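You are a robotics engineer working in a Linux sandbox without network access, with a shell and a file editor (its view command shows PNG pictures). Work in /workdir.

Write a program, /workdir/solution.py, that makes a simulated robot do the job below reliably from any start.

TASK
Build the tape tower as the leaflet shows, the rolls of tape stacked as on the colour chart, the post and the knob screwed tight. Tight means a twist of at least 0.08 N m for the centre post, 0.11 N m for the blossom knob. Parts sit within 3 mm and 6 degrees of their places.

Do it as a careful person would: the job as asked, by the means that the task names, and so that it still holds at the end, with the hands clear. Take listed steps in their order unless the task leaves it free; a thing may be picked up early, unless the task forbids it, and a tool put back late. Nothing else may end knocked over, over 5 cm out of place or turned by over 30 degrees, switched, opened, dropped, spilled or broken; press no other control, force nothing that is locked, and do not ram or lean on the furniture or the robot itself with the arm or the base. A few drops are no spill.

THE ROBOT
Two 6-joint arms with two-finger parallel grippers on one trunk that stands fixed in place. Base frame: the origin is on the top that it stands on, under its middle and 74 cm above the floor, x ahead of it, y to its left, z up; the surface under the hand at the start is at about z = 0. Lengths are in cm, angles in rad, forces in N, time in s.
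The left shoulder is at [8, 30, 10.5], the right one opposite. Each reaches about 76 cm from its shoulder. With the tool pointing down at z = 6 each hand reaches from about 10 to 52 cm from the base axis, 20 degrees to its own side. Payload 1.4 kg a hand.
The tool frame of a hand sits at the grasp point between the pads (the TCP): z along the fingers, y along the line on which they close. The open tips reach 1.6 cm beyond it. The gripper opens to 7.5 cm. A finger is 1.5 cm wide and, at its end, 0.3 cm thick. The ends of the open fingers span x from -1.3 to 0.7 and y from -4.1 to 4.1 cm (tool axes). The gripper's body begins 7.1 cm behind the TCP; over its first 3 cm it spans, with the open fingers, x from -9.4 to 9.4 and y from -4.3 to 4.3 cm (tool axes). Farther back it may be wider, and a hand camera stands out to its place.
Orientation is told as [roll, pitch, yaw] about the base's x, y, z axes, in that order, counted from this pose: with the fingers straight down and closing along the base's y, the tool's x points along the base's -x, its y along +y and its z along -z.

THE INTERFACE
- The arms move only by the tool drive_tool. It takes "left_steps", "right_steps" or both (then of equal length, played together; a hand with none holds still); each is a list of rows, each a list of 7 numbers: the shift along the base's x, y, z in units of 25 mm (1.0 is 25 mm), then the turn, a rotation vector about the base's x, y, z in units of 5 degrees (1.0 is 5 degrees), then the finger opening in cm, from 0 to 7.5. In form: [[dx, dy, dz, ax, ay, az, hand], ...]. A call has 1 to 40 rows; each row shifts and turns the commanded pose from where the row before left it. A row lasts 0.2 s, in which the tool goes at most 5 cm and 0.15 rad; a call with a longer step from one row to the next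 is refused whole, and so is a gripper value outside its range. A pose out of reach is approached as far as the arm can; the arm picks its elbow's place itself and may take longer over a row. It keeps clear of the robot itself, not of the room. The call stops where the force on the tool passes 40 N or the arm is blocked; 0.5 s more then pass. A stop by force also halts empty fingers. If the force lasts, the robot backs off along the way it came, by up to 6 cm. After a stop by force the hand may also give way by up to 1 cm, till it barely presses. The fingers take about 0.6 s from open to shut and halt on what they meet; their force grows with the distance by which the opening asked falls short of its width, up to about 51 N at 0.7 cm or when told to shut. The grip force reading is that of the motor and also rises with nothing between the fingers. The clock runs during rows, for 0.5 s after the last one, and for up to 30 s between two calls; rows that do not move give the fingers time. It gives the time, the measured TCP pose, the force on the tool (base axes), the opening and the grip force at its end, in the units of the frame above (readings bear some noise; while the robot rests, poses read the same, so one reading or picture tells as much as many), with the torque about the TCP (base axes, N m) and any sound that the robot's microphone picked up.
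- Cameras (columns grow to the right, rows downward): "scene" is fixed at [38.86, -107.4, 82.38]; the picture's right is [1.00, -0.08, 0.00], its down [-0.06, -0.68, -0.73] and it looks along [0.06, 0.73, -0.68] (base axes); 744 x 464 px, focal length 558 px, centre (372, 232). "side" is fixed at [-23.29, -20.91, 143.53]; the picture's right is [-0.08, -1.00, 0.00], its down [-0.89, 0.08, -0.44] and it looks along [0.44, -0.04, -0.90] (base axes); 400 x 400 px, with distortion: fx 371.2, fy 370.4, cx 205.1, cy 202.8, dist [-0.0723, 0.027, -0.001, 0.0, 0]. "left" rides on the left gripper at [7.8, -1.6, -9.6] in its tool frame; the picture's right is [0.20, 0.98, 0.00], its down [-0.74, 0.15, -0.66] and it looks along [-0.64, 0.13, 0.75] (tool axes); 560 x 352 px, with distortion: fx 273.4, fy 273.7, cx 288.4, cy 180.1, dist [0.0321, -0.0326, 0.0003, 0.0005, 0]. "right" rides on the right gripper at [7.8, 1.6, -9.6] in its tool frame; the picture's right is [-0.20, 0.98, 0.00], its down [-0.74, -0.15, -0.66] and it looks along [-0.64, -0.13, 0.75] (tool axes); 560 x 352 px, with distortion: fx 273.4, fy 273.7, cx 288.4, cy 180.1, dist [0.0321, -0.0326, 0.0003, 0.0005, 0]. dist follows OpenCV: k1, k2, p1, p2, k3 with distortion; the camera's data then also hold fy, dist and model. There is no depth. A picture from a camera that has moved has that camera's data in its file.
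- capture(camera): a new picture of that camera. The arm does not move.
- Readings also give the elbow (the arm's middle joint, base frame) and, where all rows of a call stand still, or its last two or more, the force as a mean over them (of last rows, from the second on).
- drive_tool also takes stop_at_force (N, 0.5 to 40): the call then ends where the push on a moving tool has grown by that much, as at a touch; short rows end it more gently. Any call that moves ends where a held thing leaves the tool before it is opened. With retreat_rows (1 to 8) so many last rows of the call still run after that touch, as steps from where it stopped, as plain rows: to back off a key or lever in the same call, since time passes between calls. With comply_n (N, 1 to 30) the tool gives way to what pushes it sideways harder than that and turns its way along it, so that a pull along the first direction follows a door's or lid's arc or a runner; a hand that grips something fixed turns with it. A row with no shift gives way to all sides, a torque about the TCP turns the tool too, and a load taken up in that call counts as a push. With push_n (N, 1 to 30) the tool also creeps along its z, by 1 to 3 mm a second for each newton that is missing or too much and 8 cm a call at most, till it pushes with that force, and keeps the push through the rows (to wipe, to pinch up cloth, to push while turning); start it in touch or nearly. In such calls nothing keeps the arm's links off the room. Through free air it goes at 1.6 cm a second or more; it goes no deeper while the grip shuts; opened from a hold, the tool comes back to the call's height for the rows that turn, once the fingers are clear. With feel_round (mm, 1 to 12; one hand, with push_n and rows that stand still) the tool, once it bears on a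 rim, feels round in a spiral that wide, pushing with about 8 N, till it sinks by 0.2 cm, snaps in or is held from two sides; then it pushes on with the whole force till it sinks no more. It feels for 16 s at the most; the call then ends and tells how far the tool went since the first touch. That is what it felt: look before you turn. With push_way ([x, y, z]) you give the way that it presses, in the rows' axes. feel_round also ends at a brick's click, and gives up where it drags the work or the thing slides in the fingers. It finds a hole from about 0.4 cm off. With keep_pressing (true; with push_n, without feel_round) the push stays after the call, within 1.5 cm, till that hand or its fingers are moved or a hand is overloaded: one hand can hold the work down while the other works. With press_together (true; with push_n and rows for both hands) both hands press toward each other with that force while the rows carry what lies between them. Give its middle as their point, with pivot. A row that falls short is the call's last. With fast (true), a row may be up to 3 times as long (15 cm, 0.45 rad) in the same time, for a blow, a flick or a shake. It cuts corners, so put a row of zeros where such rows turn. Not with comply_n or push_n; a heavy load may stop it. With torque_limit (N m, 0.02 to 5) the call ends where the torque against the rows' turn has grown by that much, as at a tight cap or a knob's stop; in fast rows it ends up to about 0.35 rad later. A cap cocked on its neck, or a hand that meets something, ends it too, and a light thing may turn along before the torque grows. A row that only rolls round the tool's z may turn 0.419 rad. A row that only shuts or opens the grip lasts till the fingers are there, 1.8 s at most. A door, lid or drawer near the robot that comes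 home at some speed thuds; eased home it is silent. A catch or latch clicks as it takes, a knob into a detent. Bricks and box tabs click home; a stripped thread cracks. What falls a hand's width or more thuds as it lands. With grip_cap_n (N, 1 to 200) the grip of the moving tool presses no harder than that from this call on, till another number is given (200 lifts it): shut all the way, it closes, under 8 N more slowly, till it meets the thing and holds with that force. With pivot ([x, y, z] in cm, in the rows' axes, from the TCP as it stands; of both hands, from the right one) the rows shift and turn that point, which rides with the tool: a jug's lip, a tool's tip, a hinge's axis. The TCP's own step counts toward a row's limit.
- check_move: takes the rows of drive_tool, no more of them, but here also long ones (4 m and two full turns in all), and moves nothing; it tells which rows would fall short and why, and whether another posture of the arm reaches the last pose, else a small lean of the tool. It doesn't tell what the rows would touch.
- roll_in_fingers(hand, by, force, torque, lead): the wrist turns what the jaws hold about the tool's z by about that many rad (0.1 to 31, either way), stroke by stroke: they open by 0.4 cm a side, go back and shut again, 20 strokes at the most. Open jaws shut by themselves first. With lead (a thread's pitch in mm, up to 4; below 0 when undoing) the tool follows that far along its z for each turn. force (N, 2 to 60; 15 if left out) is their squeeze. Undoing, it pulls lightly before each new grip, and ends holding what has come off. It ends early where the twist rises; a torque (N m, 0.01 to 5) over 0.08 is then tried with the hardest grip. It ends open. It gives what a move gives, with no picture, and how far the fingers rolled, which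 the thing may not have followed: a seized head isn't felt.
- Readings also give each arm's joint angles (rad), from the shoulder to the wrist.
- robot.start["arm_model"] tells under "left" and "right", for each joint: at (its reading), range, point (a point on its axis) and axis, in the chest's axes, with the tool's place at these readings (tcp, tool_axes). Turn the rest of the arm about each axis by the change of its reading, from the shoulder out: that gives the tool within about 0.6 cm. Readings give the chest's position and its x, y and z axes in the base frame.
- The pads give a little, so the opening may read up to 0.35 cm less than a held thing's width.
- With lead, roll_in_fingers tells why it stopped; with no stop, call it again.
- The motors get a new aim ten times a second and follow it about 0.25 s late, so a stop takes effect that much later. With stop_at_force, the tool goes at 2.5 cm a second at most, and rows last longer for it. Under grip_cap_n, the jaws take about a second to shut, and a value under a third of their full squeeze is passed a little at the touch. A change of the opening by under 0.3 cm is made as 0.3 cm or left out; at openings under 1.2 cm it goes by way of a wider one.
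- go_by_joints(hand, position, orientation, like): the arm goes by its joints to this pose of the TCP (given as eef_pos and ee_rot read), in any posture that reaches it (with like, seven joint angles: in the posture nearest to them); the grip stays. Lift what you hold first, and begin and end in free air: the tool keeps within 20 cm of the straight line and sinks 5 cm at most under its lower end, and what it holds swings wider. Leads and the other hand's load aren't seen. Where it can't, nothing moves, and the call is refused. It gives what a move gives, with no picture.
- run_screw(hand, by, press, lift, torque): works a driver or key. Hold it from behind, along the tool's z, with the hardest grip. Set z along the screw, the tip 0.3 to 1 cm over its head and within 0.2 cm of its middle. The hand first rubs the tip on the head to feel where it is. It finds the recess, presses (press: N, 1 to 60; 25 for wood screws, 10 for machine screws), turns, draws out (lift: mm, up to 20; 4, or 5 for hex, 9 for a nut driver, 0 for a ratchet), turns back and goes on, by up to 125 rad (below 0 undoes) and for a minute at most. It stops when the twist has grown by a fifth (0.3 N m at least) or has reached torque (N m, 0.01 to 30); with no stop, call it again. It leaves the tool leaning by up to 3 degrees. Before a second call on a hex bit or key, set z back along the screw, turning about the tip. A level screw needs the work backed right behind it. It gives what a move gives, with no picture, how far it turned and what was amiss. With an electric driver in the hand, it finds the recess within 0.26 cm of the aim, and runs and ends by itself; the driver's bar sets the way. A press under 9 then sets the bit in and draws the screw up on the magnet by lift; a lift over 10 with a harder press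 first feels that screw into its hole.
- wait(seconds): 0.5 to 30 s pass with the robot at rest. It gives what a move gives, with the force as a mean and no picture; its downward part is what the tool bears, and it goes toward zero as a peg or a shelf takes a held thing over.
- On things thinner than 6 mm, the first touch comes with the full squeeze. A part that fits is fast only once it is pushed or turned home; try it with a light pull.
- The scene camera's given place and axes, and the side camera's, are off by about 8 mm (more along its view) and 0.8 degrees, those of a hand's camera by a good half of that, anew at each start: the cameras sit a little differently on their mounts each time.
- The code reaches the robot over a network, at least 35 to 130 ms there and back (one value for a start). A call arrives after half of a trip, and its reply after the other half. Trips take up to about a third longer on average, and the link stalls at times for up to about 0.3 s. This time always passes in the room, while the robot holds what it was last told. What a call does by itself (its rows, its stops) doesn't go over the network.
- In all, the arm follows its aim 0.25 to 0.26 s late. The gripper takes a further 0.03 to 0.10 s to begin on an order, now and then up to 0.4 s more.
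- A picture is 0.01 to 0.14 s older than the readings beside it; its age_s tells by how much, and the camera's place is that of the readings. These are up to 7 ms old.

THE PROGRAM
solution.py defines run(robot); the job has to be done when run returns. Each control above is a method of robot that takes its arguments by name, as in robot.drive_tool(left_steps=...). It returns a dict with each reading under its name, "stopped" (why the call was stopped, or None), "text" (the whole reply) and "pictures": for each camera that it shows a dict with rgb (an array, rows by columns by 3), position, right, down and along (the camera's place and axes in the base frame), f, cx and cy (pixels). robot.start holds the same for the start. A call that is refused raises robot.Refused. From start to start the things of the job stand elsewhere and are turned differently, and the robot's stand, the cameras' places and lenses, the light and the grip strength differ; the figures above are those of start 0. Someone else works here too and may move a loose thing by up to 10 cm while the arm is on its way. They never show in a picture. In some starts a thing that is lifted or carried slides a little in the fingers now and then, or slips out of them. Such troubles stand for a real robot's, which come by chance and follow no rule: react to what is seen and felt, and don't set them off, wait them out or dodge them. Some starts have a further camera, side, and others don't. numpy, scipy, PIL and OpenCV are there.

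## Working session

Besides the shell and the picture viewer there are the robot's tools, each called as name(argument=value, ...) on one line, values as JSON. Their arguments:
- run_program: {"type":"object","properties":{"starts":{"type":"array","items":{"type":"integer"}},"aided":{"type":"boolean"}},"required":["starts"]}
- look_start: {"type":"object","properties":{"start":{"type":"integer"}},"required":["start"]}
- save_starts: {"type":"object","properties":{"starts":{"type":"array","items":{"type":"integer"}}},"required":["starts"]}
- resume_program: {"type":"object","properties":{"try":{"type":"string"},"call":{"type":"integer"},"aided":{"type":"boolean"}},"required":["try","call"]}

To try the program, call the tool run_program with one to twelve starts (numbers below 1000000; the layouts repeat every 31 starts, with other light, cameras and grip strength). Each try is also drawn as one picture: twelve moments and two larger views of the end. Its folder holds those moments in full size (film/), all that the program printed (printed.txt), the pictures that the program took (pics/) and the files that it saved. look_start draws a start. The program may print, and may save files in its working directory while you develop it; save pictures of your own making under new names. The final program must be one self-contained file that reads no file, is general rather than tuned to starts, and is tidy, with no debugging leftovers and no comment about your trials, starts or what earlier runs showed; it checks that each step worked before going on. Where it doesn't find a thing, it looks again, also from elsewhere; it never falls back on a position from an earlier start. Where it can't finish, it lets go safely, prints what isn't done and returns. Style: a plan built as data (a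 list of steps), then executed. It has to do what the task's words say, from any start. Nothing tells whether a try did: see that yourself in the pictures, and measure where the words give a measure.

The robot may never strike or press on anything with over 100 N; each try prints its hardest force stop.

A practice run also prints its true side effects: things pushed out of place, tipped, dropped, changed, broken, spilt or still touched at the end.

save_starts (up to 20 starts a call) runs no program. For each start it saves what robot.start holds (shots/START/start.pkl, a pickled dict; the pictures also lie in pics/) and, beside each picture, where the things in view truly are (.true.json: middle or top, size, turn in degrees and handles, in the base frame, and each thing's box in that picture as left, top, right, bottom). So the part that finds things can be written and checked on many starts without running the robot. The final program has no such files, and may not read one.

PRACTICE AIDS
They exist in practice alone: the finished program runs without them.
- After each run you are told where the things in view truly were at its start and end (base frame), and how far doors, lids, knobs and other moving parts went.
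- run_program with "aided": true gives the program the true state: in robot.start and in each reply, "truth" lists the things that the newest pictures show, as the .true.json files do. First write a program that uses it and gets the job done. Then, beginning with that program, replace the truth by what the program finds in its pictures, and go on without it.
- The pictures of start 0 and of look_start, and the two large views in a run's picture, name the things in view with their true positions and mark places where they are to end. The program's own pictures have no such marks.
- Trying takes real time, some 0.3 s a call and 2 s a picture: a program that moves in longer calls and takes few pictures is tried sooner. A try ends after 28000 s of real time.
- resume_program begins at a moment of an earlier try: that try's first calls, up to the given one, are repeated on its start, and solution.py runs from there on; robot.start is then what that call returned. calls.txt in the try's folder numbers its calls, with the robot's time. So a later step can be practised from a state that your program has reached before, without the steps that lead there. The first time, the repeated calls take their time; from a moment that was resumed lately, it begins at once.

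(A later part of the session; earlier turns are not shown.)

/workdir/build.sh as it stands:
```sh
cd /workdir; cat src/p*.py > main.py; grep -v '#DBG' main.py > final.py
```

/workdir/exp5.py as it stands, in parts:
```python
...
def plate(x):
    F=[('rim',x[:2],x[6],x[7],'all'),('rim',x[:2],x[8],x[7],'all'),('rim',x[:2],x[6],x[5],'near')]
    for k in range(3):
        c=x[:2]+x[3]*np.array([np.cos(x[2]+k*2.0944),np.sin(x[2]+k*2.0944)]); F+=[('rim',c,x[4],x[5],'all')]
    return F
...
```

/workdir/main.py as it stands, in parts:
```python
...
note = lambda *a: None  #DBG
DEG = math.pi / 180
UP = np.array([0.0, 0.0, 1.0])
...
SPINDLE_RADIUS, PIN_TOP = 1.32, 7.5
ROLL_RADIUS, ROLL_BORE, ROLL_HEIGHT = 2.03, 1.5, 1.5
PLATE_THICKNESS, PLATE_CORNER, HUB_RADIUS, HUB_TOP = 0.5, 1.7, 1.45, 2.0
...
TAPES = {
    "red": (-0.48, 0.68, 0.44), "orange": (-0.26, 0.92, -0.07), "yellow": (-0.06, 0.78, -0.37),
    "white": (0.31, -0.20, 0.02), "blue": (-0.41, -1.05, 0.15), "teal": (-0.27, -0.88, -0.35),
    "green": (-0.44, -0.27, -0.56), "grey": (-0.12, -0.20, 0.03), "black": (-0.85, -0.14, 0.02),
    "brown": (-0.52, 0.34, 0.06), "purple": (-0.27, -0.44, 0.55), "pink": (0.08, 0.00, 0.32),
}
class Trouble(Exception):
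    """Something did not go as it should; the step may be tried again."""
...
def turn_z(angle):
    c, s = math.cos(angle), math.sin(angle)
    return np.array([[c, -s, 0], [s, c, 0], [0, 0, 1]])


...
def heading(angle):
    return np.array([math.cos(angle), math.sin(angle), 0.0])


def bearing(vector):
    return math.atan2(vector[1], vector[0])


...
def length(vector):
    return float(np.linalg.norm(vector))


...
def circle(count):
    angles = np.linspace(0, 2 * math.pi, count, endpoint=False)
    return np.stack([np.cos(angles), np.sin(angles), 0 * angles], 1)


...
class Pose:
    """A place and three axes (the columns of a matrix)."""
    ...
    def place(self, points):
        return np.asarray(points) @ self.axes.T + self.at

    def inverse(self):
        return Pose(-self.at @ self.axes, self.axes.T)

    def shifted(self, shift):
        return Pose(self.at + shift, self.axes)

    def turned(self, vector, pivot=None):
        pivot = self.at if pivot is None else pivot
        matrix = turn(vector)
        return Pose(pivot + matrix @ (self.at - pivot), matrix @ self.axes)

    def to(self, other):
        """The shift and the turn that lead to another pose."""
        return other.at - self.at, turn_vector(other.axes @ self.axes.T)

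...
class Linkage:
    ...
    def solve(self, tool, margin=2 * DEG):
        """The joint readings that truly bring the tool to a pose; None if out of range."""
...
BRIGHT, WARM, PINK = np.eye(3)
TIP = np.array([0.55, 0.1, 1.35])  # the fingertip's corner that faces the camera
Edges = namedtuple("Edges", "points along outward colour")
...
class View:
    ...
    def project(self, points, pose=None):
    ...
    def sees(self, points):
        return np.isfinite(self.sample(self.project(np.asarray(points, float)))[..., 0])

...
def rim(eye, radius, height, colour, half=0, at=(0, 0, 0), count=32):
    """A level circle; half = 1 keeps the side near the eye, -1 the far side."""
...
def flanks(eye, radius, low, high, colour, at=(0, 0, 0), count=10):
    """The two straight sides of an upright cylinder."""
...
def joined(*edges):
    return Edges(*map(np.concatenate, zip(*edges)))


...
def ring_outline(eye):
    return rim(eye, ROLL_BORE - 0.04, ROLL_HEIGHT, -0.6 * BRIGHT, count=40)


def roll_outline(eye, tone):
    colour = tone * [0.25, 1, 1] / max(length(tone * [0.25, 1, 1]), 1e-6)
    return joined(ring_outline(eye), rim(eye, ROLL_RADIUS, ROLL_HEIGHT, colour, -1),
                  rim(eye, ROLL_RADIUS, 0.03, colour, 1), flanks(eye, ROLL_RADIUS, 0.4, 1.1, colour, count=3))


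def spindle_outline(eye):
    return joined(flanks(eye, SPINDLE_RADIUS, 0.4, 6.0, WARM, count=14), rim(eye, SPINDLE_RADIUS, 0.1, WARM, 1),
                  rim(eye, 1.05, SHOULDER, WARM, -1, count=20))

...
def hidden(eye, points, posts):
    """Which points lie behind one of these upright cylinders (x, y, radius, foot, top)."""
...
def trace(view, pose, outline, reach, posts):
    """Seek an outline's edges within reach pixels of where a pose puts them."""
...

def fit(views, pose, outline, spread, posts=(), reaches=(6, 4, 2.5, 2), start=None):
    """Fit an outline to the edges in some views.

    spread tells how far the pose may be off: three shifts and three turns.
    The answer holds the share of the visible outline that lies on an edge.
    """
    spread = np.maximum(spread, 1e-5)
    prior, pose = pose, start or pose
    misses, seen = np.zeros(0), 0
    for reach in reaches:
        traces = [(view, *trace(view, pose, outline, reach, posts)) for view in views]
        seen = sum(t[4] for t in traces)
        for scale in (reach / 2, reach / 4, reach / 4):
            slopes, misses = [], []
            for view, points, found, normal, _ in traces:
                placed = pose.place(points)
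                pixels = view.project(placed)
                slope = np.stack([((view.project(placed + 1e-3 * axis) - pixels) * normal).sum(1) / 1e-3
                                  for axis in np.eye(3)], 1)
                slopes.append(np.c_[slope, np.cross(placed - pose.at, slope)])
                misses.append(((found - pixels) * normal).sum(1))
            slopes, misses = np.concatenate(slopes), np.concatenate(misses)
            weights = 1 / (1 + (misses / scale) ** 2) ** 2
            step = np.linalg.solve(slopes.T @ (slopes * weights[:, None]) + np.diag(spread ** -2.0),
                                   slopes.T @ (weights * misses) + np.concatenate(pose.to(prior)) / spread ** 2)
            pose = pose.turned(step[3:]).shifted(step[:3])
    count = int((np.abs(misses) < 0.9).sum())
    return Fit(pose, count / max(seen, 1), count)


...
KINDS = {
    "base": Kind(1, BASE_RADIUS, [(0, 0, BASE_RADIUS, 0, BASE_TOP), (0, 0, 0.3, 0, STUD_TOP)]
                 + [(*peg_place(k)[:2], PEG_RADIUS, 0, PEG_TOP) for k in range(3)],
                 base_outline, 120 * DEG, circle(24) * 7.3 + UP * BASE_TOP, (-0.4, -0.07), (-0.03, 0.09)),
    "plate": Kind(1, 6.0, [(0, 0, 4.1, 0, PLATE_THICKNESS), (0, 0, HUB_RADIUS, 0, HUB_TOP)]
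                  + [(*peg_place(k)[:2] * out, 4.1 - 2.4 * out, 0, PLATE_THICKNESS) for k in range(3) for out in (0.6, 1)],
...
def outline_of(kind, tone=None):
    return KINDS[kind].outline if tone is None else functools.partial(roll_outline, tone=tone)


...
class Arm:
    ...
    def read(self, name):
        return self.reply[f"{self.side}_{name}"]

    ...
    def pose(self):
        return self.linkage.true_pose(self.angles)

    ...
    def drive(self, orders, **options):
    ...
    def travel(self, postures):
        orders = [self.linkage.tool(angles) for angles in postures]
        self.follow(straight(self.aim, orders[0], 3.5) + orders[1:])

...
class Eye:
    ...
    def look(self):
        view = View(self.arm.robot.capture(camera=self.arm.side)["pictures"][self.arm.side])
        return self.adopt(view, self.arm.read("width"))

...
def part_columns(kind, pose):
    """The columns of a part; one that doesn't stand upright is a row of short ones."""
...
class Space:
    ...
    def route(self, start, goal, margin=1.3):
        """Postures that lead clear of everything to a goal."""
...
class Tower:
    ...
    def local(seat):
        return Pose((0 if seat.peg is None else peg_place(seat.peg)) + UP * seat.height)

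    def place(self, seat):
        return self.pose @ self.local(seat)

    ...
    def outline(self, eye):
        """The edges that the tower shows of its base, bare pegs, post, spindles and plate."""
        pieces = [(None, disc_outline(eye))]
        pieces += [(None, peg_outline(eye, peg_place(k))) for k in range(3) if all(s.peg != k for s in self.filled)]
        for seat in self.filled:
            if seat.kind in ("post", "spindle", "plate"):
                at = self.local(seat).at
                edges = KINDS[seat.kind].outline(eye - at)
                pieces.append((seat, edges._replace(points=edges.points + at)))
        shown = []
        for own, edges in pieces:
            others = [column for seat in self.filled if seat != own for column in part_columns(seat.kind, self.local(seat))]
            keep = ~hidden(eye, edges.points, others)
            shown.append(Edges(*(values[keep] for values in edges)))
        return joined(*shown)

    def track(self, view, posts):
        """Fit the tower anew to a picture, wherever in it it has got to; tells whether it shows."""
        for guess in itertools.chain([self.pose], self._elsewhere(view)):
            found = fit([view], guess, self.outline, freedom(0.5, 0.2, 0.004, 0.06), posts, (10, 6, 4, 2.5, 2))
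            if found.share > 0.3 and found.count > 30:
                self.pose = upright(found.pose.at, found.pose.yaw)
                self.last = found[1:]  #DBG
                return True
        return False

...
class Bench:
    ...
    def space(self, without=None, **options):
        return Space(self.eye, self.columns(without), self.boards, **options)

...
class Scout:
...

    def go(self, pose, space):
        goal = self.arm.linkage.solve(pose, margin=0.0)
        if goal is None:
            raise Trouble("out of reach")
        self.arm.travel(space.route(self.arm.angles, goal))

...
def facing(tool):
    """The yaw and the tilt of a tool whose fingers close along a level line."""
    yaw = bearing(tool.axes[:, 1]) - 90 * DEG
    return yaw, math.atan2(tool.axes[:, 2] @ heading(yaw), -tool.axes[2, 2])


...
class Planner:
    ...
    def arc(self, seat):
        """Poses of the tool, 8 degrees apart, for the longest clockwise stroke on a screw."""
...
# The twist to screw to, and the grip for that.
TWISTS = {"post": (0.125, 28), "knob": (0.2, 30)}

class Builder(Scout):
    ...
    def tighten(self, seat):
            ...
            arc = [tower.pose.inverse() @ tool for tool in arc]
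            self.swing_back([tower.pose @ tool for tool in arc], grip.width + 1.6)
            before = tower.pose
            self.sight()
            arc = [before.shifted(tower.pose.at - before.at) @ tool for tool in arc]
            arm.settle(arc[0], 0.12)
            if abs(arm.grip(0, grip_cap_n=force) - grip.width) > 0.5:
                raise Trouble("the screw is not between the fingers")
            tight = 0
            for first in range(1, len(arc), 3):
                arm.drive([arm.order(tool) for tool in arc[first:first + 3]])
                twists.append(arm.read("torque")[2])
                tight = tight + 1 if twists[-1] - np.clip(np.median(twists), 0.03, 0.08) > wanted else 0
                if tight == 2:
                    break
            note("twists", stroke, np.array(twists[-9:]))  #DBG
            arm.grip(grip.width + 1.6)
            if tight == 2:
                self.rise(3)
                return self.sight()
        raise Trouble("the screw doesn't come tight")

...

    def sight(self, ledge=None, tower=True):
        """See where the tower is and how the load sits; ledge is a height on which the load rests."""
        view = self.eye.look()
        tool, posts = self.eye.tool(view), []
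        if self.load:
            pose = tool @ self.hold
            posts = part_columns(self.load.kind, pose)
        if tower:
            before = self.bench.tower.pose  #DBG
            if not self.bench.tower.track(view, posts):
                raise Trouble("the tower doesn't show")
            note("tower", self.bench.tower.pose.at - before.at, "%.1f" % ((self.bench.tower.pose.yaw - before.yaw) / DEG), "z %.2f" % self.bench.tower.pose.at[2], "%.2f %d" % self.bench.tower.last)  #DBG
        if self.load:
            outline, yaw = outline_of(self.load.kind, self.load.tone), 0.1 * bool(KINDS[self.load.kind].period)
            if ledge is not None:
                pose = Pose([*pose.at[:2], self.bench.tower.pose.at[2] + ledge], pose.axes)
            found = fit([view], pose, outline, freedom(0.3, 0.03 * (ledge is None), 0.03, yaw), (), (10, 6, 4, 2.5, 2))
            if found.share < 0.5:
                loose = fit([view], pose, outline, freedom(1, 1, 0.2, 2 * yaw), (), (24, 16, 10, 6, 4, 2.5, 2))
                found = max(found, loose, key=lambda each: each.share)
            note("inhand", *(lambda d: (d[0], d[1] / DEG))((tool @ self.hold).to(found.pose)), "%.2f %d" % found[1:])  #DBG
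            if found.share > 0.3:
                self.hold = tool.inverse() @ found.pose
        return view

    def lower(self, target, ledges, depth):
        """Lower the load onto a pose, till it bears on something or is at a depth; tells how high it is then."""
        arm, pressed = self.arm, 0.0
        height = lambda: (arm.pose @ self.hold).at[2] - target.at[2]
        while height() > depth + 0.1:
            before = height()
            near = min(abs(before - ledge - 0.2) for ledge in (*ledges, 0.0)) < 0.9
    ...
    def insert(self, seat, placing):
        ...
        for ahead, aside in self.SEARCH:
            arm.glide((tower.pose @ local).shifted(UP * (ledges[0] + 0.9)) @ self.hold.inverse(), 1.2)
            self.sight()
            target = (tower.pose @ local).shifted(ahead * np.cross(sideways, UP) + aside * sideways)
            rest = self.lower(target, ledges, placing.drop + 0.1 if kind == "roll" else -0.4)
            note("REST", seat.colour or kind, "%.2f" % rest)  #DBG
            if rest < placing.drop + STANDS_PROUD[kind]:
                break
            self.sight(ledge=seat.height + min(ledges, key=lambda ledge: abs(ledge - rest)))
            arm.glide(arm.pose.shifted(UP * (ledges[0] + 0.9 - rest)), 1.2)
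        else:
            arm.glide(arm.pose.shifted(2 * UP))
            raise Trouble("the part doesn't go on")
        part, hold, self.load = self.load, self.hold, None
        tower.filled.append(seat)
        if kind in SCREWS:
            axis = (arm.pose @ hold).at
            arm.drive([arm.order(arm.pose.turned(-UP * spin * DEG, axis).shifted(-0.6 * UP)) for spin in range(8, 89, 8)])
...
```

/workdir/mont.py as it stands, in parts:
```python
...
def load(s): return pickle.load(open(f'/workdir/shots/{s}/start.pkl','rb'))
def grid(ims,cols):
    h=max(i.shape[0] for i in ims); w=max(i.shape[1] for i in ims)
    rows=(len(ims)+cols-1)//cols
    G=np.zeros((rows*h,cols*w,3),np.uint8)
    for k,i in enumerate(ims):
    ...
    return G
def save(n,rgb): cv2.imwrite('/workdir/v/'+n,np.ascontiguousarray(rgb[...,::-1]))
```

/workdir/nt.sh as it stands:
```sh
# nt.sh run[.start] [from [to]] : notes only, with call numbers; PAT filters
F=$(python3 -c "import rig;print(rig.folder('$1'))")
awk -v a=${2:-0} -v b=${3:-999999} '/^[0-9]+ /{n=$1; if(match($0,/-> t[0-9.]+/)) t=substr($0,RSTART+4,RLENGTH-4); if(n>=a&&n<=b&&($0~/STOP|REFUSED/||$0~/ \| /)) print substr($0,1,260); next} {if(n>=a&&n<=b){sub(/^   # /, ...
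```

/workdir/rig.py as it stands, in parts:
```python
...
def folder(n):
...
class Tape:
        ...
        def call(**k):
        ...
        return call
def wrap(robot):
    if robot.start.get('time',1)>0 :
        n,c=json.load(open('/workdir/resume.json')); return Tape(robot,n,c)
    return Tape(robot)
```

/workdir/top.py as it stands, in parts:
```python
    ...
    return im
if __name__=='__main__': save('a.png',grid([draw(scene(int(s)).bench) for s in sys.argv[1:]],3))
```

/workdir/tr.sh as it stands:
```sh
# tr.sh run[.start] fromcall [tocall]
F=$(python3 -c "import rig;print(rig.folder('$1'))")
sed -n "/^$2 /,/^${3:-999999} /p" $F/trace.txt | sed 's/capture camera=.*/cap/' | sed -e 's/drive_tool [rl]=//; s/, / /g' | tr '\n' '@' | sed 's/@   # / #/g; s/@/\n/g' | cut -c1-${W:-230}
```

```bash
cd /workdir && sh nt.sh 28.19 | grep -vE "tower|DONE" | cut -c1-150| tail -62; W=200 sh tr.sh 28.19 384 404
```

```text
122 t181 twists 3 [0.05 0.06 0.09 0.07 0.04 0.02 0.07 0.07 0.06]
138 t203 twists 4 [0.08 0.06 0.08 0.07 0.03 0.11 0.06 0.06 0.06]
153 t225 twists 5 [0.09 0.07 0.08 0.07 0.07 0.1 0.05 0.06 0.07]
168 t246 twists 6 [0.07 0.07 0.05 0.19 0.19 0.17 0.19 0.19 0.22]
176 t260 twists 7 [0.05 0.19 0.19 0.17 0.19 0.19 0.22 0.26 0.25]
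179 t262 fetch spindle [17.94 2.72 -0.] r 35 [69.94 10.]
181 t266 hover True [-0.02 0.08 0.]
184 t268 near [-0.04 0.11 -0.02] 0.72 74 [-0.03 0. -0.] 0.82 42
187 t273 hold [-0.03 0.04 -0.19]
190 t278 inhand [-0.5 -0.03 -0.] [-0.53 -0.18 -0.] 0.50 17
192 t280 inhand [0.05 -0.04 -0.15] [0.02 4.74 -0.] 0.59 20
199 t285 REST spindle 1.95
200 t285 inhand [-0.08 -0.11 -0.65] [-0.93 0.5 -0.] 0.73 27
203 t287 inhand [0.01 -0. 0.] [0.07 0.07 -0.] 0.81 30
216 t297 REST spindle -0.12
219 t300 CONFIRM spindle [-0. -0. 0.01] 0.2 0.77 40
219 t300 fetch spindle [28.01 -6.85 -0.] r 32 [46.43 10.]
221 t303 hover True [0. 0.01 -0.]
224 t305 near [0.03 0.04 -0.02] 0.64 65 [0.02 0.02 -0.] 0.69 35
227 t309 hold [-0.11 0.07 -0.18]
230 t313 inhand [-0.05 0. 0.] [0.2 -0.47 0.] 0.71 22
232 t314 inhand [-0.02 0.01 0.] [-0.07 -0.04 0.] 0.52 16
240 t320 REST spindle 1.35
241 t320 inhand [-0.03 0.01 0.08] [-0.01 -0.69 0.] 0.48 15
244 t322 inhand [-0. -0. 0.] [-0.02 -0.01 0.] 0.55 17
257 t333 REST spindle 0.01
260 t335 CONFIRM spindle [-0. -0. 0.01] 0.2 0.68 28
260 t335 fetch spindle [43.64 -14.58 -0.] r 41 [22.27 15.]
262 t338 hover True [0.07 -0. -0.]
265 t340 near [0.03 0.11 -0.03] 0.50 52 [-0.01 0.01 -0.] 0.76 39
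268 t344 hold [-0.04 0.07 -0.08]
271 t351 inhand [0.03 0.02 -0.] [0.5 -0.83 -0.] 0.73 24
273 t352 inhand [-0.01 -0. 0.] [-0.08 -0.17 -0.] 0.70 23
285 t361 REST spindle 0.38
288 t364 CONFIRM spindle [-0. 0. 0.01] 0.2 0.75 39
288 t364 fetch red [12.55 -9.37 0.] r 22 [72.36 10.]
290 t369 hover True [0.01 0.01 0.]
293 t370 near [-0.01 -0.02 0.08] 0.71 107 [-0. -0.01 0.] 0.64 49
297 t376 hold [0.15 0.07 0.98]
300 t380 inhand [0.03 0.05 0.01] [0.34 -0.61 0.] 0.58 34
302 t381 inhand [0. -0.01 0.] [-0.11 -0.11 0.] 0.66 38
317 t393 REST red 0.67
320 t396 CONFIRM red [-0. 0. 0.16] 0.1 0.73 32
320 t396 fetch orange [27.37 -60.89 0.] r 38 [-55.31 5.]
322 t402 hover True [0.03 -0.02 0.]
325 t403 near [0.05 -0.06 0.03] 0.47 72 [-0.03 0.01 0.] 0.54 41
328 t408 hold [-0.12 0.08 0.66]
331 t414 inhand [-0.28 -0.23 0.47] [5.46 -4.41 0.] 0.44 24
333 t416 inhand [-0. -0.08 0.08] [-1.37 -0.91 0.] 0.44 24
354 t432 REST orange 0.89
355 t432 inhand [-0.24 -1.05 3.77] [-11. 7.49 0.06] 0.26 11
358 t435 inhand [-0.03 0.06 0.35] [7.01 -4.92 -0.02] 0.43 23
378 t452 REST orange 1.02
379 t452 inhand [-0.09 -1.2 3.63] [-22.43 11.85 0.03] 0.29 14
382 t455 inhand [0.26 0.24 -0.8] [2.89 -1.09 -0.] 0.59 33
398 t468 REST orange 0.34
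399 t469 TROUBLE out of reach
400 t470 TROUBLE out of reach
401 t472 TROUBLE out of reach
402 t473 TROUBLE out of reach
403 t474 TROUBLE out of reach
404 t475 TROUBLE out of reach
384 n1 d[-0.17 -0.09 -0.3] r[-0.5 0.2 0.3] w0.0 -> t457.2 [33.64 -23.91 10.31] F[-0.1 0.1 0.1] T[0.0 0.0 -0.01] w3.98/15.5 #low [-0.04 -0.04  5.16] 0.00
385 n1 d[0.03 0.03 -0.29] r[0.4 -0.3 0.2] w0.0 -> t457.9 [33.6 -23.92 9.9] F[0.5 -0.8 0.3] T[0.04 0.02 0.0] w3.98/14.7 #low [-0.08 -0.05  4.76] 0.00
386 n1 d[0.07 0.04 -0.29] r[0.3 -0.4 -0.1] w0.0 -> t458.7 [33.7 -23.97 9.54] F[4.9 2.2 0.4] T[-0.05 0.04 -0.05] w3.98/15.4 #low [ 0.03 -0.09  4.39] 0.00
387 n1 d[-0.03 0.09 -0.7] r[0.1 0.2 0.1] w0.0 -> t459.5 [33.62 -23.89 9.0] F[-2.5 -0.9 0.0] T[-0.02 -0.01 -0.07] w3.98/15.3 #low [-0.06 -0.    3.85] 0.00
388 n1 d[0.06 0.01 -0.7] r[-0.3 -0.0 0.2] w0.0 -> t460.3 [33.64 -23.78 8.49] F[0.2 -0.2 1.2] T[-0.01 0.04 -0.02] w3.98/14.7 #low [-0.04  0.09  3.34] 0.00
389 n1 d[0.04 -0.09 -0.71] r[-0.2 0.3 -0.2] w0.0 -> t461.1 [33.69 -23.89 7.74] F[2.0 1.0 0.6] T[0.0 0.1 -0.06] w3.98/15.1 #low [ 0.01 -0.01  2.59] 0.00
390 n1 d[-0.01 0.02 -0.7] r[-0.1 0.0 0.0] w0.0 -> t461.8 [33.63 -23.9 7.12] F[0.5 0.2 2.6] T[-0.02 0.05 -0.03] w3.98/14.6 #low [-0.06 -0.03  1.97] 0.00
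391 n1 d[0.05 0.03 -0.7] r[-0.1 0.0 -0.1] w0.0 -> t462.6 [33.59 -23.94 6.33] F[-4.2 -1.8 -0.3] T[-0.02 -0.02 -0.03] w3.98/15.1 #low [-0.11 -0.09  1.19] 0.00
392 n1 d[0.09 0.08 -0.7] r[0.4 -0.3 -0.0] w0.0 -> t463.4 [33.73 -23.86 5.7] F[1.9 0.9 1.0] T[-0.02 0.01 -0.04] w3.98/15.2 #low [ 0.04 -0.01  0.56] 0.00
393 n1 d[-0.04 -0.0 -0.3] r[0.3 0.2 0.0] w0.0 -> t464.3 [33.75 -23.91 5.6] F[-0.5 0.5 1.0] T[0.03 0.01 -0.01] w3.98/15.2 #low [ 0.06 -0.05  0.46] 0.20
394 n1 d[-0.06 0.05 -0.3] r[0.2 0.0 -0.0] w0.0 -> t465.1 [33.77 -23.9 5.5] F[2.0 0.4 3.5] T[0.09 0.0 -0.03] w3.98/15.5 #low [ 0.08 -0.04  0.36] 0.40
395 n1 d[-0.08 0.04 -0.3] r[0.0 0.1 -0.1] w0.0 -> t465.8 [33.79 -23.85 5.46] F[3.6 2.2 8.4] T[0.06 -0.09 0.0] w3.98/15.1 #low [0.1  0.01 0.32] 0.66
396 n1 d[-0.1 -0.01 -0.3] r[0.1 0.2 -0.2] w0.0 -> t466.6 [33.73 -23.88 5.44] F[0.4 0.7 7.3] T[0.06 -0.01 -0.02] w3.98/15.0 #low [ 0.05 -0.02  0.29] 0.94
397 n1 d[-0.04 0.02 -0.31] r[0.0 0.4 -0.2] w0.0 -> t467.4 [33.78 -23.84 5.4] F[1.8 1.5 9.6] T[0.05 0.05 -0.02] w3.98/15.0 #low [0.1  0.01 0.25] 1.19
398 n1 d[0.0 0.0 0.79] r[0.0 0.0 0.0] w0.0 -> t468.2 [33.68 -23.9 5.49] F[-1.9 -0.7 4.0] T[-0.01 -0.02 0.01] w3.98/15.5 #REST orange 0.34
399 n3 d[0.0 0.0 0.0] r[0.0 0.0 0.0] w5.1 -> t469.6 [33.63 -23.81 5.19] F[-0.3 -0.3 0.8] T[-0.04 0.03 0.0] w5.09/0.0 #TROUBLE out of reach
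400 n3 d[0.0 0.0 0.0] r[0.0 0.0 0.0] w6.3 -> t470.9 [33.54 -23.79 4.85] F[-0.6 -0.5 0.4] T[-0.01 -0.01 -0.03] w6.29/0.2 #TROUBLE out of reach
401 n3 d[0.0 0.0 0.0] r[0.0 0.0 0.0] w7.5 -> t472.3 [33.6 -23.76 4.76] F[0.3 -0.3 1.1] T[-0.02 0.0 0.0] w7.49/0.0 #TROUBLE out of reach
402 n3 d[0.0 0.0 0.0] r[0.0 0.0 0.0] w7.5 -> t473.5 [33.6 -23.76 4.75] F[0.3 0.3 0.6] T[-0.01 0.01 0.01] w7.49/0.1 #TROUBLE out of reach
403 n3 d[0.0 0.0 0.0] r[0.0 0.0 0.0] w7.5 -> t474.7 [33.59 -23.76 4.75] F[0.5 0.1 0.6] T[-0.05 -0.01 -0.01] w7.49/0.1 #TROUBLE out of reach
404 n3 d[0.0 0.0 0.0] r[0.0 0.0 0.0] w7.5 -> t475.9 [33.59 -23.76 4.75] F[-0.2 0.4 -0.2] T[0.0 -0.03 0.01] w7.49/0.0
```

```bash
cd /workdir && cat > ov.py <<'E'
"""ov.py run[.start] cols x0 y0 x1 y1 scale call[:k]... : offline replay; draws the k-th (default last) fit made right after a call."""
import sys; sys.path.insert(0,'/workdir')
import main,rig,numpy as np,cv2,xd,mont
def draw(view,pose,outline,posts,box,sc,label):
    x0,y0,x1,y1=box
    im=cv2.resize(np.clip(view.rgb[y0:y1,x0:x1],0,255).astype(np.uint8),None,fx=sc,fy=sc,interpolation=cv2.INTER_CUBIC)
    if outline:
        e=outline(pose.inverse().place(view.pose.at)); P=pose.place(e.points); px=view.project(P)
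        pts,found,normal,_=main.trace(view,pose,outline,2,posts)
        good={tuple(p.round(4)) for p,f,n in zip(pts,found,normal) if abs((f-view.project(pose.place(p)))@n)<0.9}
        vis=view.sees(P)&~main.hidden(view.pose.at,P,posts)
        for p,q,v in zip(e.points,px,vis):
            cv2.circle(im,(int((q[0]-x0+.5)*sc),int((q[1]-y0+.5)*sc)),2 if sc>1.5 else 1,(0,255,0) if tuple(p.round(4)) in good else (255,0,0) if v else (0,0,255),-1)
    cv2.putText(im,label,(3,14),0,0.5,(255,255,0),1); return im
if __name__=='__main__':
    run=sys.argv[1]; cols=int(sys.argv[2]); box=list(map(int,sys.argv[3:7])); sc=float(sys.argv[7]); want=[tuple(map(int,(a+':-1').split(':')[:2])) for a in sys.argv[8:]]
    t=rig.Tape(None,run,max(n for n,_ in want)); t.quiet=1; log={}; f0=main.fit
    def fit(views,pose,outline,spread,posts=(),*a,**k):
        r=f0(views,pose,outline,spread,posts,*a,**k)
        for n,_ in want:
            if n==t.n: log.setdefault(n,[]).append(draw(views[-1],r.pose,outline,posts,box,sc,'%d:%d %.2f %d'%(n,len(log[n]),r.share,r.count))); break
        return r
    main.fit=fit
    try: xd.run(t)
    except rig.End as e: print(e)
    ims=[log[n][k] for n,k in want if n in log and k<len(log[n])]
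    mont.save(mont.grid(ims,cols),'a.png')
E
cat mont.py; export OMP_NUM_THREADS=1 OPENBLAS_NUM_THREADS=1; time python3 ov.py 28.19 3 190 90 390 270 2.2 331:1 331:2 333:1 300:1 302:1 382:1
```

```text
import sys,pickle,cv2,numpy as np
def load(s): return pickle.load(open(f'/workdir/shots/{s}/start.pkl','rb'))
def grid(ims,cols):
    h=max(i.shape[0] for i in ims); w=max(i.shape[1] for i in ims)
    rows=(len(ims)+cols-1)//cols
    G=np.zeros((rows*h,cols*w,3),np.uint8)
    for k,i in enumerate(ims):
        G[(k//cols)*h:(k//cols)*h+i.shape[0],(k%cols)*w:(k%cols)*w+i.shape[1]]=i
    return G
def save(n,rgb): cv2.imwrite('/workdir/v/'+n,np.ascontiguousarray(rgb[...,::-1]))
tape overTraceback (most recent call last):
  File "/workdir/ov.py", line 27, in <module>
    mont.save(mont.grid(ims,cols),'a.png')
    ~~~~~~~~~^^^^^^^^^^^^^^^^^^^^^^^^^^^^^
  File "/workdir/mont.py", line 10, in save
    def save(n,rgb): cv2.imwrite('/workdir/v/'+n,np.ascontiguousarray(rgb[...,::-1]))
                                 ~~~~~~~~~~~~~^~
numpy._core._exceptions._UFuncNoLoopError: ufunc 'add' did not contain a loop with signature matching types (dtype('<U11'), dtype('uint8')) -> None

real	0m20.555s
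user	0m21.090s
sys	0m0.843s
```

```bash
cd /workdir && sed -i "s/mont.save(mont.grid(ims,cols),'a.png')/mont.save('a.png',mont.grid(ims,cols))/" ov.py && cp main.py runs/028_start15/used.py && cp main.py runs/028_start19/used.py && python3 - <<'E'
s=open('rig.py').read()
s=s.replace("def wrap(robot):\n","def wrap(robot):\n    open('used.py','w').write(open('/workdir/main.py').read())\n")
s+='''def use(run):
    """load the version of main that made this run (unless NEW=1)"""
    import importlib.util
    if os.environ.get('NEW'): import main; return main
    spec=importlib.util.spec_from_file_location('main',folder(run)+'/used.py'); m=importlib.util.module_from_spec(spec); sys.modules['main']=m; spec.loader.exec_module(m); return m
'''
open('rig.py','w').write(s)
s=open('ov.py').read()
s=s.replace("import main,rig,numpy as np,cv2,xd,mont","import rig; main=rig.use(sys.argv[1]); import numpy as np,cv2,xd,mont")
open('ov.py','w').write(s)
E
export OMP_NUM_THREADS=1 OPENBLAS_NUM_THREADS=1; python3 ov.py 28.19 3 190 90 390 270 2.2 331:1 331:2 333:1 300:1 302:1 382:1
```

```text
tape over
```

View /workdir/v/a.png

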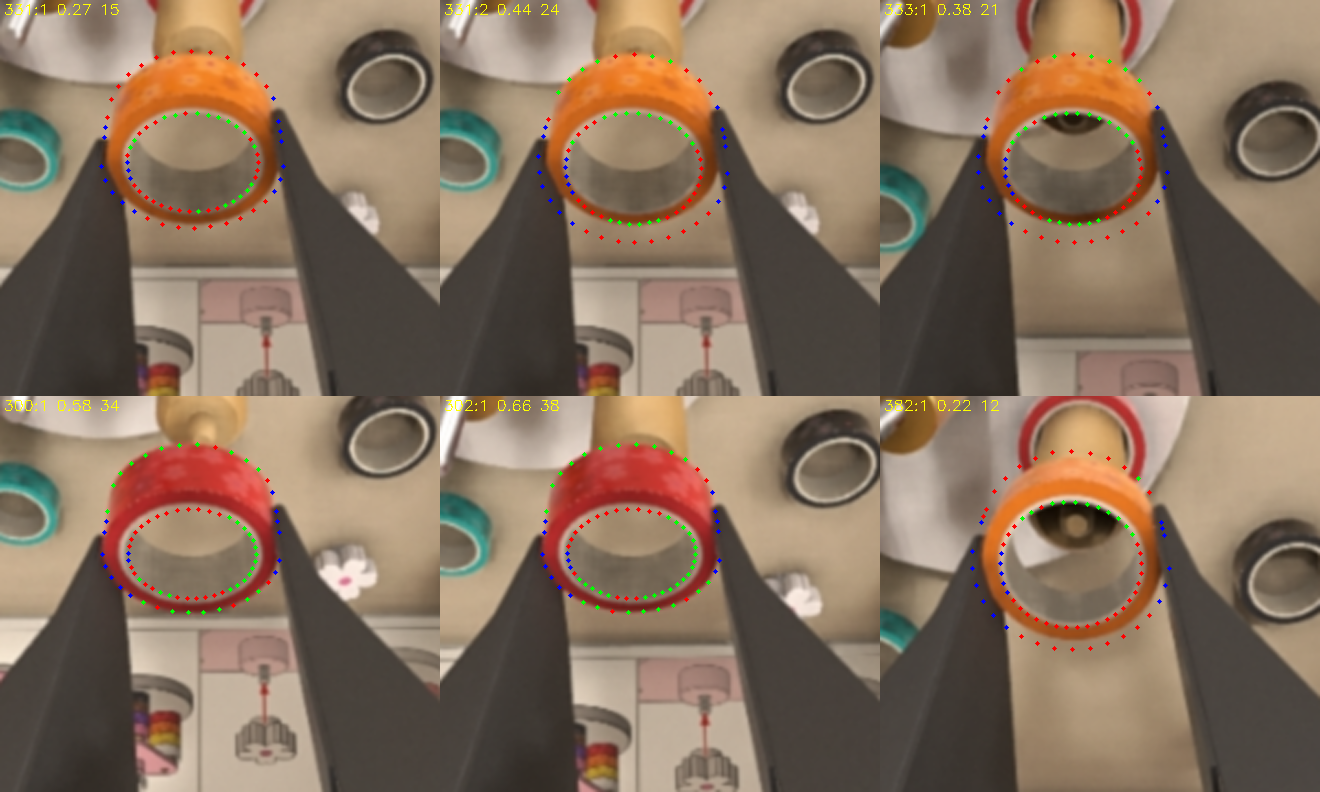

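```bash
cd /workdir && cat > ed.py <<'E'
def sub(path,*pairs):
    p='/workdir/src/'+path if not path.startswith('/') else path
    import glob
    p=glob.glob(p+'*')[0]; s=open(p).read()
    for a,b in zip(pairs[::2],pairs[1::2]):
        assert s.count(a)==1,(s.count(a),a)
        s=s.replace(a,b)
    open(p,'w').write(s)
def func(path,name,text):
    """replace a def (method or function) by name"""
    import glob,re
    p=glob.glob('/workdir/src/'+path+'*')[0]; L=open(p).read().split('\n')
    i=[k for k,l in enumerate(L) if re.match(r'\s*def '+name+r'\(',l)]; assert len(i)==1,(name,i); i=i[0]
    ind=len(L[i])-len(L[i].lstrip()); j=i+1
    while j<len(L) and (not L[j].strip() or len(L[j])-len(L[j].lstrip())>ind): j+=1
    while not L[j-1].strip(): j-=1
    new=text.strip('\n').split('\n') if text.strip() else []
    if not new:
        while j<len(L) and not L[j].strip(): j+=1
    open(p,'w').write('\n'.join(L[:i]+new+L[j:]))
E
python3 - <<'E'
from ed import *
sub('p1','ROLL_RADIUS, ROLL_BORE, ROLL_HEIGHT = 2.03, 1.5, 1.5','ROLL_RADIUS, ROLL_CORE, ROLL_BORE, ROLL_HEIGHT = 2.03, 1.65, 1.5, 1.5')
func('p2','roll_outline','''
def roll_outline(eye, tone):
    colour, core = (mix / max(length(mix), 1e-6) for mix in (tone * [0.25, 1, 1], (CARD - tone) * [0.6, 1, 1]))
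    edges = [ring_outline(eye), rim(eye, ROLL_RADIUS, ROLL_HEIGHT, colour, -1),
             rim(eye, ROLL_RADIUS, 0.03, colour, 1), flanks(eye, ROLL_RADIUS, 0.4, 1.1, colour, count=3)]
    if length(eye) < 18 and length(CARD - tone) > 0.25:
        edges.append(rim(eye, ROLL_CORE, ROLL_HEIGHT, core, count=40))
    return joined(*edges)
''')
sub('p2',"TIP = np.array","CARD = np.array([0.22, -0.1, 0.0])  # the layers of a roll's core\nTIP = np.array",
 "reaches=(6, 4, 2.5, 2), start=None):","reaches=(6, 4, 2.5, 2), start=None, yaw=0.0):",
 "    spread tells how far the pose may be off: three shifts and three turns.\n","    spread tells how far the pose may be off: three shifts and three turns, in axes turned by yaw.\n",
 "    spread = np.maximum(spread, 1e-5)\n","    axes = np.kron(np.eye(2), turn_z(yaw))\n    stiffness = axes / np.maximum(spread, 1e-5) ** 2 @ axes.T\n",
 "+ np.diag(spread ** -2.0),","+ stiffness,",
 "np.concatenate(pose.to(prior)) / spread ** 2)","stiffness @ np.concatenate(pose.to(prior)))")
func('p3','order','''
    def posture(self, pose):
        """The joint angles for a pose, with the tool leaned a little where the joints' ranges ask for that."""
        outward = heading(bearing(pose.at - self.linkage.foot) - 90 * DEG)
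        for lean in sorted(range(-8, 17), key=abs):
            angles = self.linkage.solve(pose.turned(outward * lean * DEG), margin=0.3 * DEG)
            if angles is not None:
                return angles
        raise Trouble("out of reach")

    def order(self, pose):
        """What the readings are to show for the tool to be at a pose."""
        return self.linkage.tool(self.posture(pose))
''')
func('p6','go','''
    def go(self, pose, space):
        self.arm.travel(space.route(self.arm.angles, self.arm.posture(pose)))
''')
sub('p5','''            if seat.kind in ("post", "spindle", "plate"):
                at = self.local(seat).at
                edges = KINDS[seat.kind].outline(eye - at)
''','''            if seat.kind in ("post", "spindle", "plate") or seat.colour and seat is self.filled[-1]:
                at = self.local(seat).at
                edges = outline_of(seat.kind, seat.colour and np.array(TAPES[seat.colour]))(eye - at)
''',"bare pegs, post, spindles and plate.","bare pegs, post, spindles, plate and newest roll.",
"if found.share > 0.3 and found.count > 30:","if found.share > 0.3 and found.count > (15 if guess is self.pose else 40):")
sub('p8','TWISTS = {"post": (0.125, 28), "knob": (0.2, 30)}','TWISTS = {"post": (0.125, 35), "knob": (0.18, 30)}',
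'''            tight = 0
            for first in range(1, len(arc), 3):
                arm.drive([arm.order(tool) for tool in arc[first:first + 3]])
                twists.append(arm.read("torque")[2])
                tight = tight + 1 if twists[-1] - np.clip(np.median(twists), 0.03, 0.08) > wanted else 0
                if tight == 2:
                    break
''','''            done, rows, tight = 1, 3, False
            while done < len(arc) and not tight:
                arm.drive([arm.order(tool) for tool in arc[done:done + rows]])
                twists.append(arm.read("torque")[2])
                beyond_friction = np.array(twists[-3:]) - np.clip(np.median(twists), 0.03, 0.08)
                done, rows = done + rows, 1 if beyond_friction[-1] > 0.06 else 3
                tight = len(twists) > 3 and beyond_friction.mean() > wanted
''',"            if tight == 2:\n                self.rise","            if tight:\n                self.rise",
'''            self.sight(ledge=seat.height + min(ledges, key=lambda ledge: abs(ledge - rest)))
''','''            self.sight(next((seat.height + ledge for ledge in ledges if abs(rest - ledge - 0.3) < 0.9), None))
''')
func('p8','sight','''
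    def sight(self, ledge=None, tower=True):
        """See where the tower is and how the load sits; ledge is a height on which the load rests."""
        view = self.eye.look()
        posts = part_columns(self.load.kind, self.eye.tool(view) @ self.hold) if self.load else []
        if tower:
            before = self.bench.tower.pose  #DBG
            if not self.bench.tower.track(view, posts):
                raise Trouble("the tower doesn't show")
            note("tower", self.bench.tower.pose.at - before.at, "%.1f" % ((self.bench.tower.pose.yaw - before.yaw) / DEG), "z %.2f" % self.bench.tower.pose.at[2], "%.2f %d" % self.bench.tower.last)  #DBG
        if self.load:
            self.see_load(view, None if ledge is None else self.bench.tower.pose.at[2] + ledge)
        return view

    def see_load(self, view, height):
        """Fit the load to a picture: where it was, or else slid along the pads. height is that of its foot, if known."""
        tool, outline = self.eye.tool(view), outline_of(self.load.kind, self.load.tone)
        pose, yaw, free = tool @ self.hold, facing(tool)[0], height is None
        if not free:
            pose = Pose([*pose.at[:2], height], pose.axes)
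        spin = 0.1 * bool(KINDS[self.load.kind].period)
        found = fit([view], pose, outline, [0.25, 0.12, 0.03, 0.02, 0.03, spin], (), (8, 5, 2.5, 2), yaw=yaw)
        slid = max((fit([view], pose, outline, [0.8, 0.15, 0.8 if free else 0.03, 0.03, 0.15, 2 * spin], (), (12, 8, 5, 2.5, 2),
                        pose.shifted(ahead * heading(yaw) - down * UP), yaw)
                    for ahead in (-0.5, 0, 0.5) for down in (0, 0.5, 1.0)[:1 + 2 * free]), key=lambda each: each.share)
        note("inhand", *(f"{(turn_z(-yaw) @ d[0]).round(2)} {(turn_z(-yaw) @ d[1] / DEG).round(1)} {f.share:.2f} {f.count}" for f in (found, slid) for d in [(tool @ self.hold).to(f.pose)]))  #DBG
        if slid.share > 1.15 * found.share + 0.04:
            found = slid
        if found.share > 0.3:
            self.hold = tool.inverse() @ found.pose
''')
E
sh build.sh; python3 -c "import main"; cat > nt.sh <<'E'
# nt.sh run[.start] [from [to]] : notes only, with call numbers; PAT filters
F=$(python3 -c "import rig;print(rig.folder('$1'))")
awk -v a=${2:-0} -v b=${3:-999999} '/^[0-9]+ /{n=$1; if(match($0,/-> t[0-9.]+/)) t=substr($0,RSTART+4,RLENGTH-4); if(n>=a&&n<=b&&($0~/STOP|REFUSED/||$0~/ \| /)) print substr($0,1,300); next} {if(n>=a&&n<=b){sub(/^   # /,""); print n, $0}}' $F/trace.txt | grep -Ev "${NOT:- low }" | grep -E "${PAT:-.}" | sed 's/  */ /g; s/\[ /[/g; s/ \]/]/g; s/-0\. /0 /g; s/-0\.\]/0]/g; s/\([ []-\?\)0\./\1./g' | cut -c1-${W:-200}
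E
```

```text
(no output)
```

run_program(starts=[15,19,16,26], aided=true)

```text
start 15: the program ran to its end; ended at 847 s after 802 calls; force stops 0; side effects: tower plate is still touched; picture: runs/029_start15/film.png
truly, at the start (base frame, cm): wooden spindle middle [22.0, -7.7, 3.8], turned -6.0 degrees; wooden spindle middle [12.4, 8.7, 3.8], turned -127.0 degrees; wooden spindle middle [30.7, -15.7, 3.8], turned -15.0 degrees; red tape roll middle [17.0, -26.1, 0.8], turned 36.0 degrees; orange tape roll middle [33.1, -61.2, 0.8], turned -37.0 degrees; yellow tape roll middle [14.1, -1.9, 0.8], turned 90.0 degrees; white tape roll middle [32.3, -48.7, 0.8], turned -34.0 degrees; blue tape roll middle [51.3, -29.8, 0.8], turned -94.0 degrees; teal tape roll middle [48.6, -19.4, 0.8], turned -116.0 degrees; green tape roll middle [49.4, -43.0, 0.8], turned 146.0 degrees; grey tape roll middle [39.2, -15.5, 0.8], turned 68.0 degrees; black tape roll middle [17.8, -42.6, 0.8], turned -142.0 degrees; brown tape roll middle [57.7, -52.5, 0.8], turned -97.0 degrees; purple tape roll middle [-2.9, -11.1, 0.8], turned -141.0 degrees; pink tape roll middle [26.6, -55.3, 0.8], turned -13.0 degrees; pink top plate middle [61.2, -36.7, 1.0], turned 127.0 degrees
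truly, at the end (base frame, cm): wooden spindle middle [33.5, -24.4, 5.8], turned -48.0 degrees; wooden spindle middle [31.4, -32.3, 5.8], turned 161.0 degrees; wooden spindle middle [39.4, -30.3, 5.8], turned -47.0 degrees; red tape roll middle [33.5, -24.3, 2.8], turned 119.0 degrees; orange tape roll middle [33.5, -24.3, 4.3], turned 67.0 degrees; yellow tape roll middle [33.5, -24.4, 5.8], turned 57.0 degrees; white tape roll middle [33.5, -24.2, 7.3], turned 42.0 degrees; blue tape roll middle [39.5, -30.2, 2.8], turned -80.0 degrees; teal tape roll middle [39.4, -30.4, 4.3], turned -130.0 degrees; green tape roll middle [39.4, -30.3, 5.8], turned 162.0 degrees; grey tape roll middle [39.5, -30.2, 7.3], turned 45.0 degrees; black tape roll middle [31.4, -32.3, 2.8], turned -42.0 degrees; brown tape roll middle [31.5, -32.3, 4.3], turned -65.0 degrees; purple tape roll middle [31.5, -32.3, 5.8], turned 128.0 degrees; pink tape roll middle [31.4, -32.3, 7.3], turned 48.0 degrees; pink top plate middle [34.6, -27.7, 12.8], turned -165.0 degrees
Trouble while trying to put the top plate on: the tower doesn't show
Trouble while trying to put the top plate on: the tower doesn't show
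Trouble while trying to put the top plate on: the tower doesn't show
Trouble while trying to put the top plate on: the tower doesn't show
Trouble while trying to put the top plate on: the tower doesn't show
Trouble while trying to put the top plate on: the tower doesn't show
Not done: put the top plate on
Not done: set the blossom knob on the post
Not done: screw the blossom knob tight
Not done: take the hand clear

start 19: the program ran to its end; ended at 1053 s after 928 calls; force stops 0; side effects: none; picture: runs/029_start19/film.png
truly, at the start (base frame, cm): wooden spindle middle [44.7, -14.9, 3.8], turned 26.0 degrees; wooden spindle middle [29.0, -7.1, 3.8], turned 75.0 degrees; wooden spindle middle [18.8, 2.5, 3.8], turned -38.0 degrees; red tape roll middle [13.4, -9.6, 0.8], turned 140.0 degrees; orange tape roll middle [28.2, -61.2, 0.8], turned 68.0 degrees; yellow tape roll middle [32.8, -1.6, 0.8], turned 65.0 degrees; white tape roll middle [27.9, -41.5, 0.8], turned -69.0 degrees; blue tape roll middle [40.6, -59.9, 0.8], turned 1.0 degrees; teal tape roll middle [47.1, -23.6, 0.8], turned -65.0 degrees; green tape roll middle [49.5, -47.9, 0.8], turned -179.0 degrees; grey tape roll middle [18.2, -35.0, 0.8], turned -47.0 degrees; black tape roll middle [31.7, -14.3, 0.8], turned 71.0 degrees; brown tape roll middle [40.8, -48.8, 0.8], turned -134.0 degrees; purple tape roll middle [21.1, -8.4, 0.8], turned 131.0 degrees; pink tape roll middle [57.1, -57.9, 0.8], turned 134.0 degrees; pink top plate middle [57.8, -37.1, 1.0], turned 146.0 degrees
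truly, at the end (base frame, cm): wooden spindle middle [31.2, -32.4, 5.8], turned 43.0 degrees; wooden spindle middle [39.2, -30.2, 5.8], turned 30.0 degrees; wooden spindle middle [33.4, -24.4, 5.8], turned -95.0 degrees; red tape roll middle [33.3, -24.4, 2.8], turned 126.0 degrees; orange tape roll middle [33.2, -24.3, 4.3], turned -150.0 degrees; yellow tape roll middle [33.3, -24.4, 5.8], turned 74.0 degrees; white tape roll middle [33.3, -24.4, 7.3], turned 2.0 degrees; blue tape roll middle [39.1, -30.2, 2.8], turned 42.0 degrees; teal tape roll middle [39.1, -30.3, 4.3], turned -78.0 degrees; green tape roll middle [39.2, -30.2, 5.8], turned -156.0 degrees; grey tape roll middle [39.1, -30.2, 7.3], turned 20.0 degrees; black tape roll middle [31.3, -32.3, 2.8], turned 60.0 degrees; brown tape roll middle [31.2, -32.3, 4.3], turned -80.0 degrees; purple tape roll middle [31.2, -32.4, 5.8], turned 99.0 degrees; pink tape roll middle [31.2, -32.5, 7.3], turned 160.0 degrees; pink top plate middle [34.3, -27.8, 9.7], turned -165.0 degrees
Trouble while trying to put the top plate on: the tower doesn't show

start 16: the program ran to its end; ended at 1117 s after 1034 calls; force stops 0; side effects: none; picture: runs/029_start16/film.png
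truly, at the start (base frame, cm): wooden spindle middle [42.6, -1.2, 3.8], turned 144.0 degrees; wooden spindle middle [38.5, 5.6, 3.8], turned 123.0 degrees; wooden spindle middle [37.6, 14.4, 3.8], turned 90.0 degrees; red tape roll middle [15.2, 4.1, 0.8], turned -67.0 degrees; orange tape roll middle [29.2, -59.1, 0.8], turned 120.0 degrees; yellow tape roll middle [10.9, -4.7, 0.8], turned 156.0 degrees; white tape roll middle [45.9, -30.2, 0.8], turned -44.0 degrees; blue tape roll middle [15.2, -27.0, 0.8], turned 144.0 degrees; teal tape roll middle [34.8, -3.4, 0.8], turned 86.0 degrees; green tape roll middle [19.8, -54.4, 0.8], turned 65.0 degrees; grey tape roll middle [43.4, -7.2, 0.8], turned -103.0 degrees; black tape roll middle [45.6, 9.1, 0.8], turned -178.0 degrees; brown tape roll middle [24.7, -6.4, 0.8], turned -43.0 degrees; purple tape roll middle [44.9, -19.6, 0.8], turned -132.0 degrees; pink tape roll middle [22.4, -40.5, 0.8], turned -111.0 degrees; pink top plate middle [41.4, -45.2, 1.0], turned 97.0 degrees
truly, at the end (base frame, cm): wooden spindle middle [31.3, -24.2, 5.8], turned 87.0 degrees; wooden spindle middle [24.2, -19.9, 5.8], turned 106.0 degrees; wooden spindle middle [31.4, -15.8, 5.8], turned 63.0 degrees; red tape roll middle [31.3, -15.9, 2.8], turned -112.0 degrees; orange tape roll middle [31.2, -15.9, 4.3], turned -162.0 degrees; yellow tape roll middle [31.3, -15.9, 5.8], turned 107.0 degrees; white tape roll middle [31.3, -15.8, 7.3], turned -14.0 degrees; blue tape roll middle [31.3, -24.1, 2.8], turned 138.0 degrees; teal tape roll middle [31.3, -24.0, 4.3], turned 27.0 degrees; green tape roll middle [31.4, -24.1, 5.8], turned 124.0 degrees; grey tape roll middle [31.5, -24.2, 7.3], turned -105.0 degrees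; black tape roll middle [24.2, -19.9, 2.8], turned 156.0 degrees; brown tape roll middle [24.4, -19.9, 4.3], turned -82.0 degrees; purple tape roll middle [24.2, -20.0, 5.8], turned -132.0 degrees; pink tape roll middle [24.3, -20.0, 7.3], turned -49.0 degrees; pink top plate middle [29.6, -18.9, 9.7], turned 149.0 degrees
Trouble while trying to set the centre post on the base: the part doesn't go on

start 26: the program ran to its end; ended at 866 s after 817 calls; force stops 0; side effects: tower plate is still touched; picture: runs/029_start26/film.png
truly, at the start (base frame, cm): wooden spindle middle [29.3, 8.3, 3.8], turned -142.0 degrees; wooden spindle middle [35.7, 50.7, 3.8], turned -169.0 degrees; wooden spindle middle [25.2, 43.0, 3.8], turned -169.0 degrees; red tape roll middle [13.3, 48.3, 0.8], turned -53.0 degrees; orange tape roll middle [41.7, 10.2, 0.8], turned -87.0 degrees; yellow tape roll middle [28.1, 36.2, 0.8], turned -84.0 degrees; white tape roll middle [43.0, 18.5, 0.8], turned -13.0 degrees; blue tape roll middle [43.7, 30.2, 0.8], turned -65.0 degrees; teal tape roll middle [20.8, 4.5, 0.8], turned -42.0 degrees; green tape roll middle [15.3, -7.1, 0.8], turned -140.0 degrees; grey tape roll middle [43.3, 58.6, 0.8], turned -80.0 degrees; black tape roll middle [37.0, 39.1, 0.8], turned 4.0 degrees; brown tape roll middle [29.6, -7.7, 0.8], turned -143.0 degrees; purple tape roll middle [16.6, 29.9, 0.8], turned -103.0 degrees; pink tape roll middle [26.6, -16.1, 0.8], turned -24.0 degrees; pink top plate middle [39.9, -2.0, 1.0], turned 84.0 degrees
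truly, at the end (base frame, cm): wooden spindle middle [31.1, 24.3, 5.8], turned -98.0 degrees; wooden spindle middle [24.0, 20.0, 5.8], turned 144.0 degrees; wooden spindle middle [31.2, 16.0, 5.8], turned 133.0 degrees; red tape roll middle [31.0, 24.4, 2.8], turned -99.0 degrees; orange tape roll middle [31.0, 24.3, 4.3], turned -57.0 degrees; yellow tape roll middle [31.0, 24.3, 5.8], turned -97.0 degrees; white tape roll middle [31.0, 24.4, 7.3], turned -24.0 degrees; blue tape roll middle [31.2, 16.0, 2.8], turned -92.0 degrees; teal tape roll middle [31.2, 16.0, 4.3], turned -12.0 degrees; green tape roll middle [31.2, 16.0, 5.8], turned -94.0 degrees; grey tape roll middle [31.3, 15.9, 7.3], turned -144.0 degrees; black tape roll middle [24.1, 20.2, 2.8], turned -38.0 degrees; brown tape roll middle [24.0, 20.2, 4.3], turned -113.0 degrees; purple tape roll middle [23.9, 20.1, 5.8], turned 112.0 degrees; pink tape roll middle [23.9, 20.0, 7.3], turned 11.0 degrees; pink top plate middle [29.4, 21.1, 15.7], turned 151.0 degrees
Trouble while trying to stack the purple roll at the front: no clear way
Trouble while trying to stack the pink roll at the front: the part doesn't get there
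Trouble while trying to put the top plate on: the tower doesn't show
Trouble while trying to put the top plate on: the tower doesn't show
Trouble while trying to put the top plate on: the tower doesn't show
Trouble while trying to put the top plate on: the tower doesn't show
Trouble while trying to put the top plate on: the tower doesn't show
Trouble while trying to put the top plate on: the tower doesn't show
Not done: put the top plate on
Not done: set the blossom knob on the post
Not done: screw the blossom knob tight
Not done: take the hand clear
```

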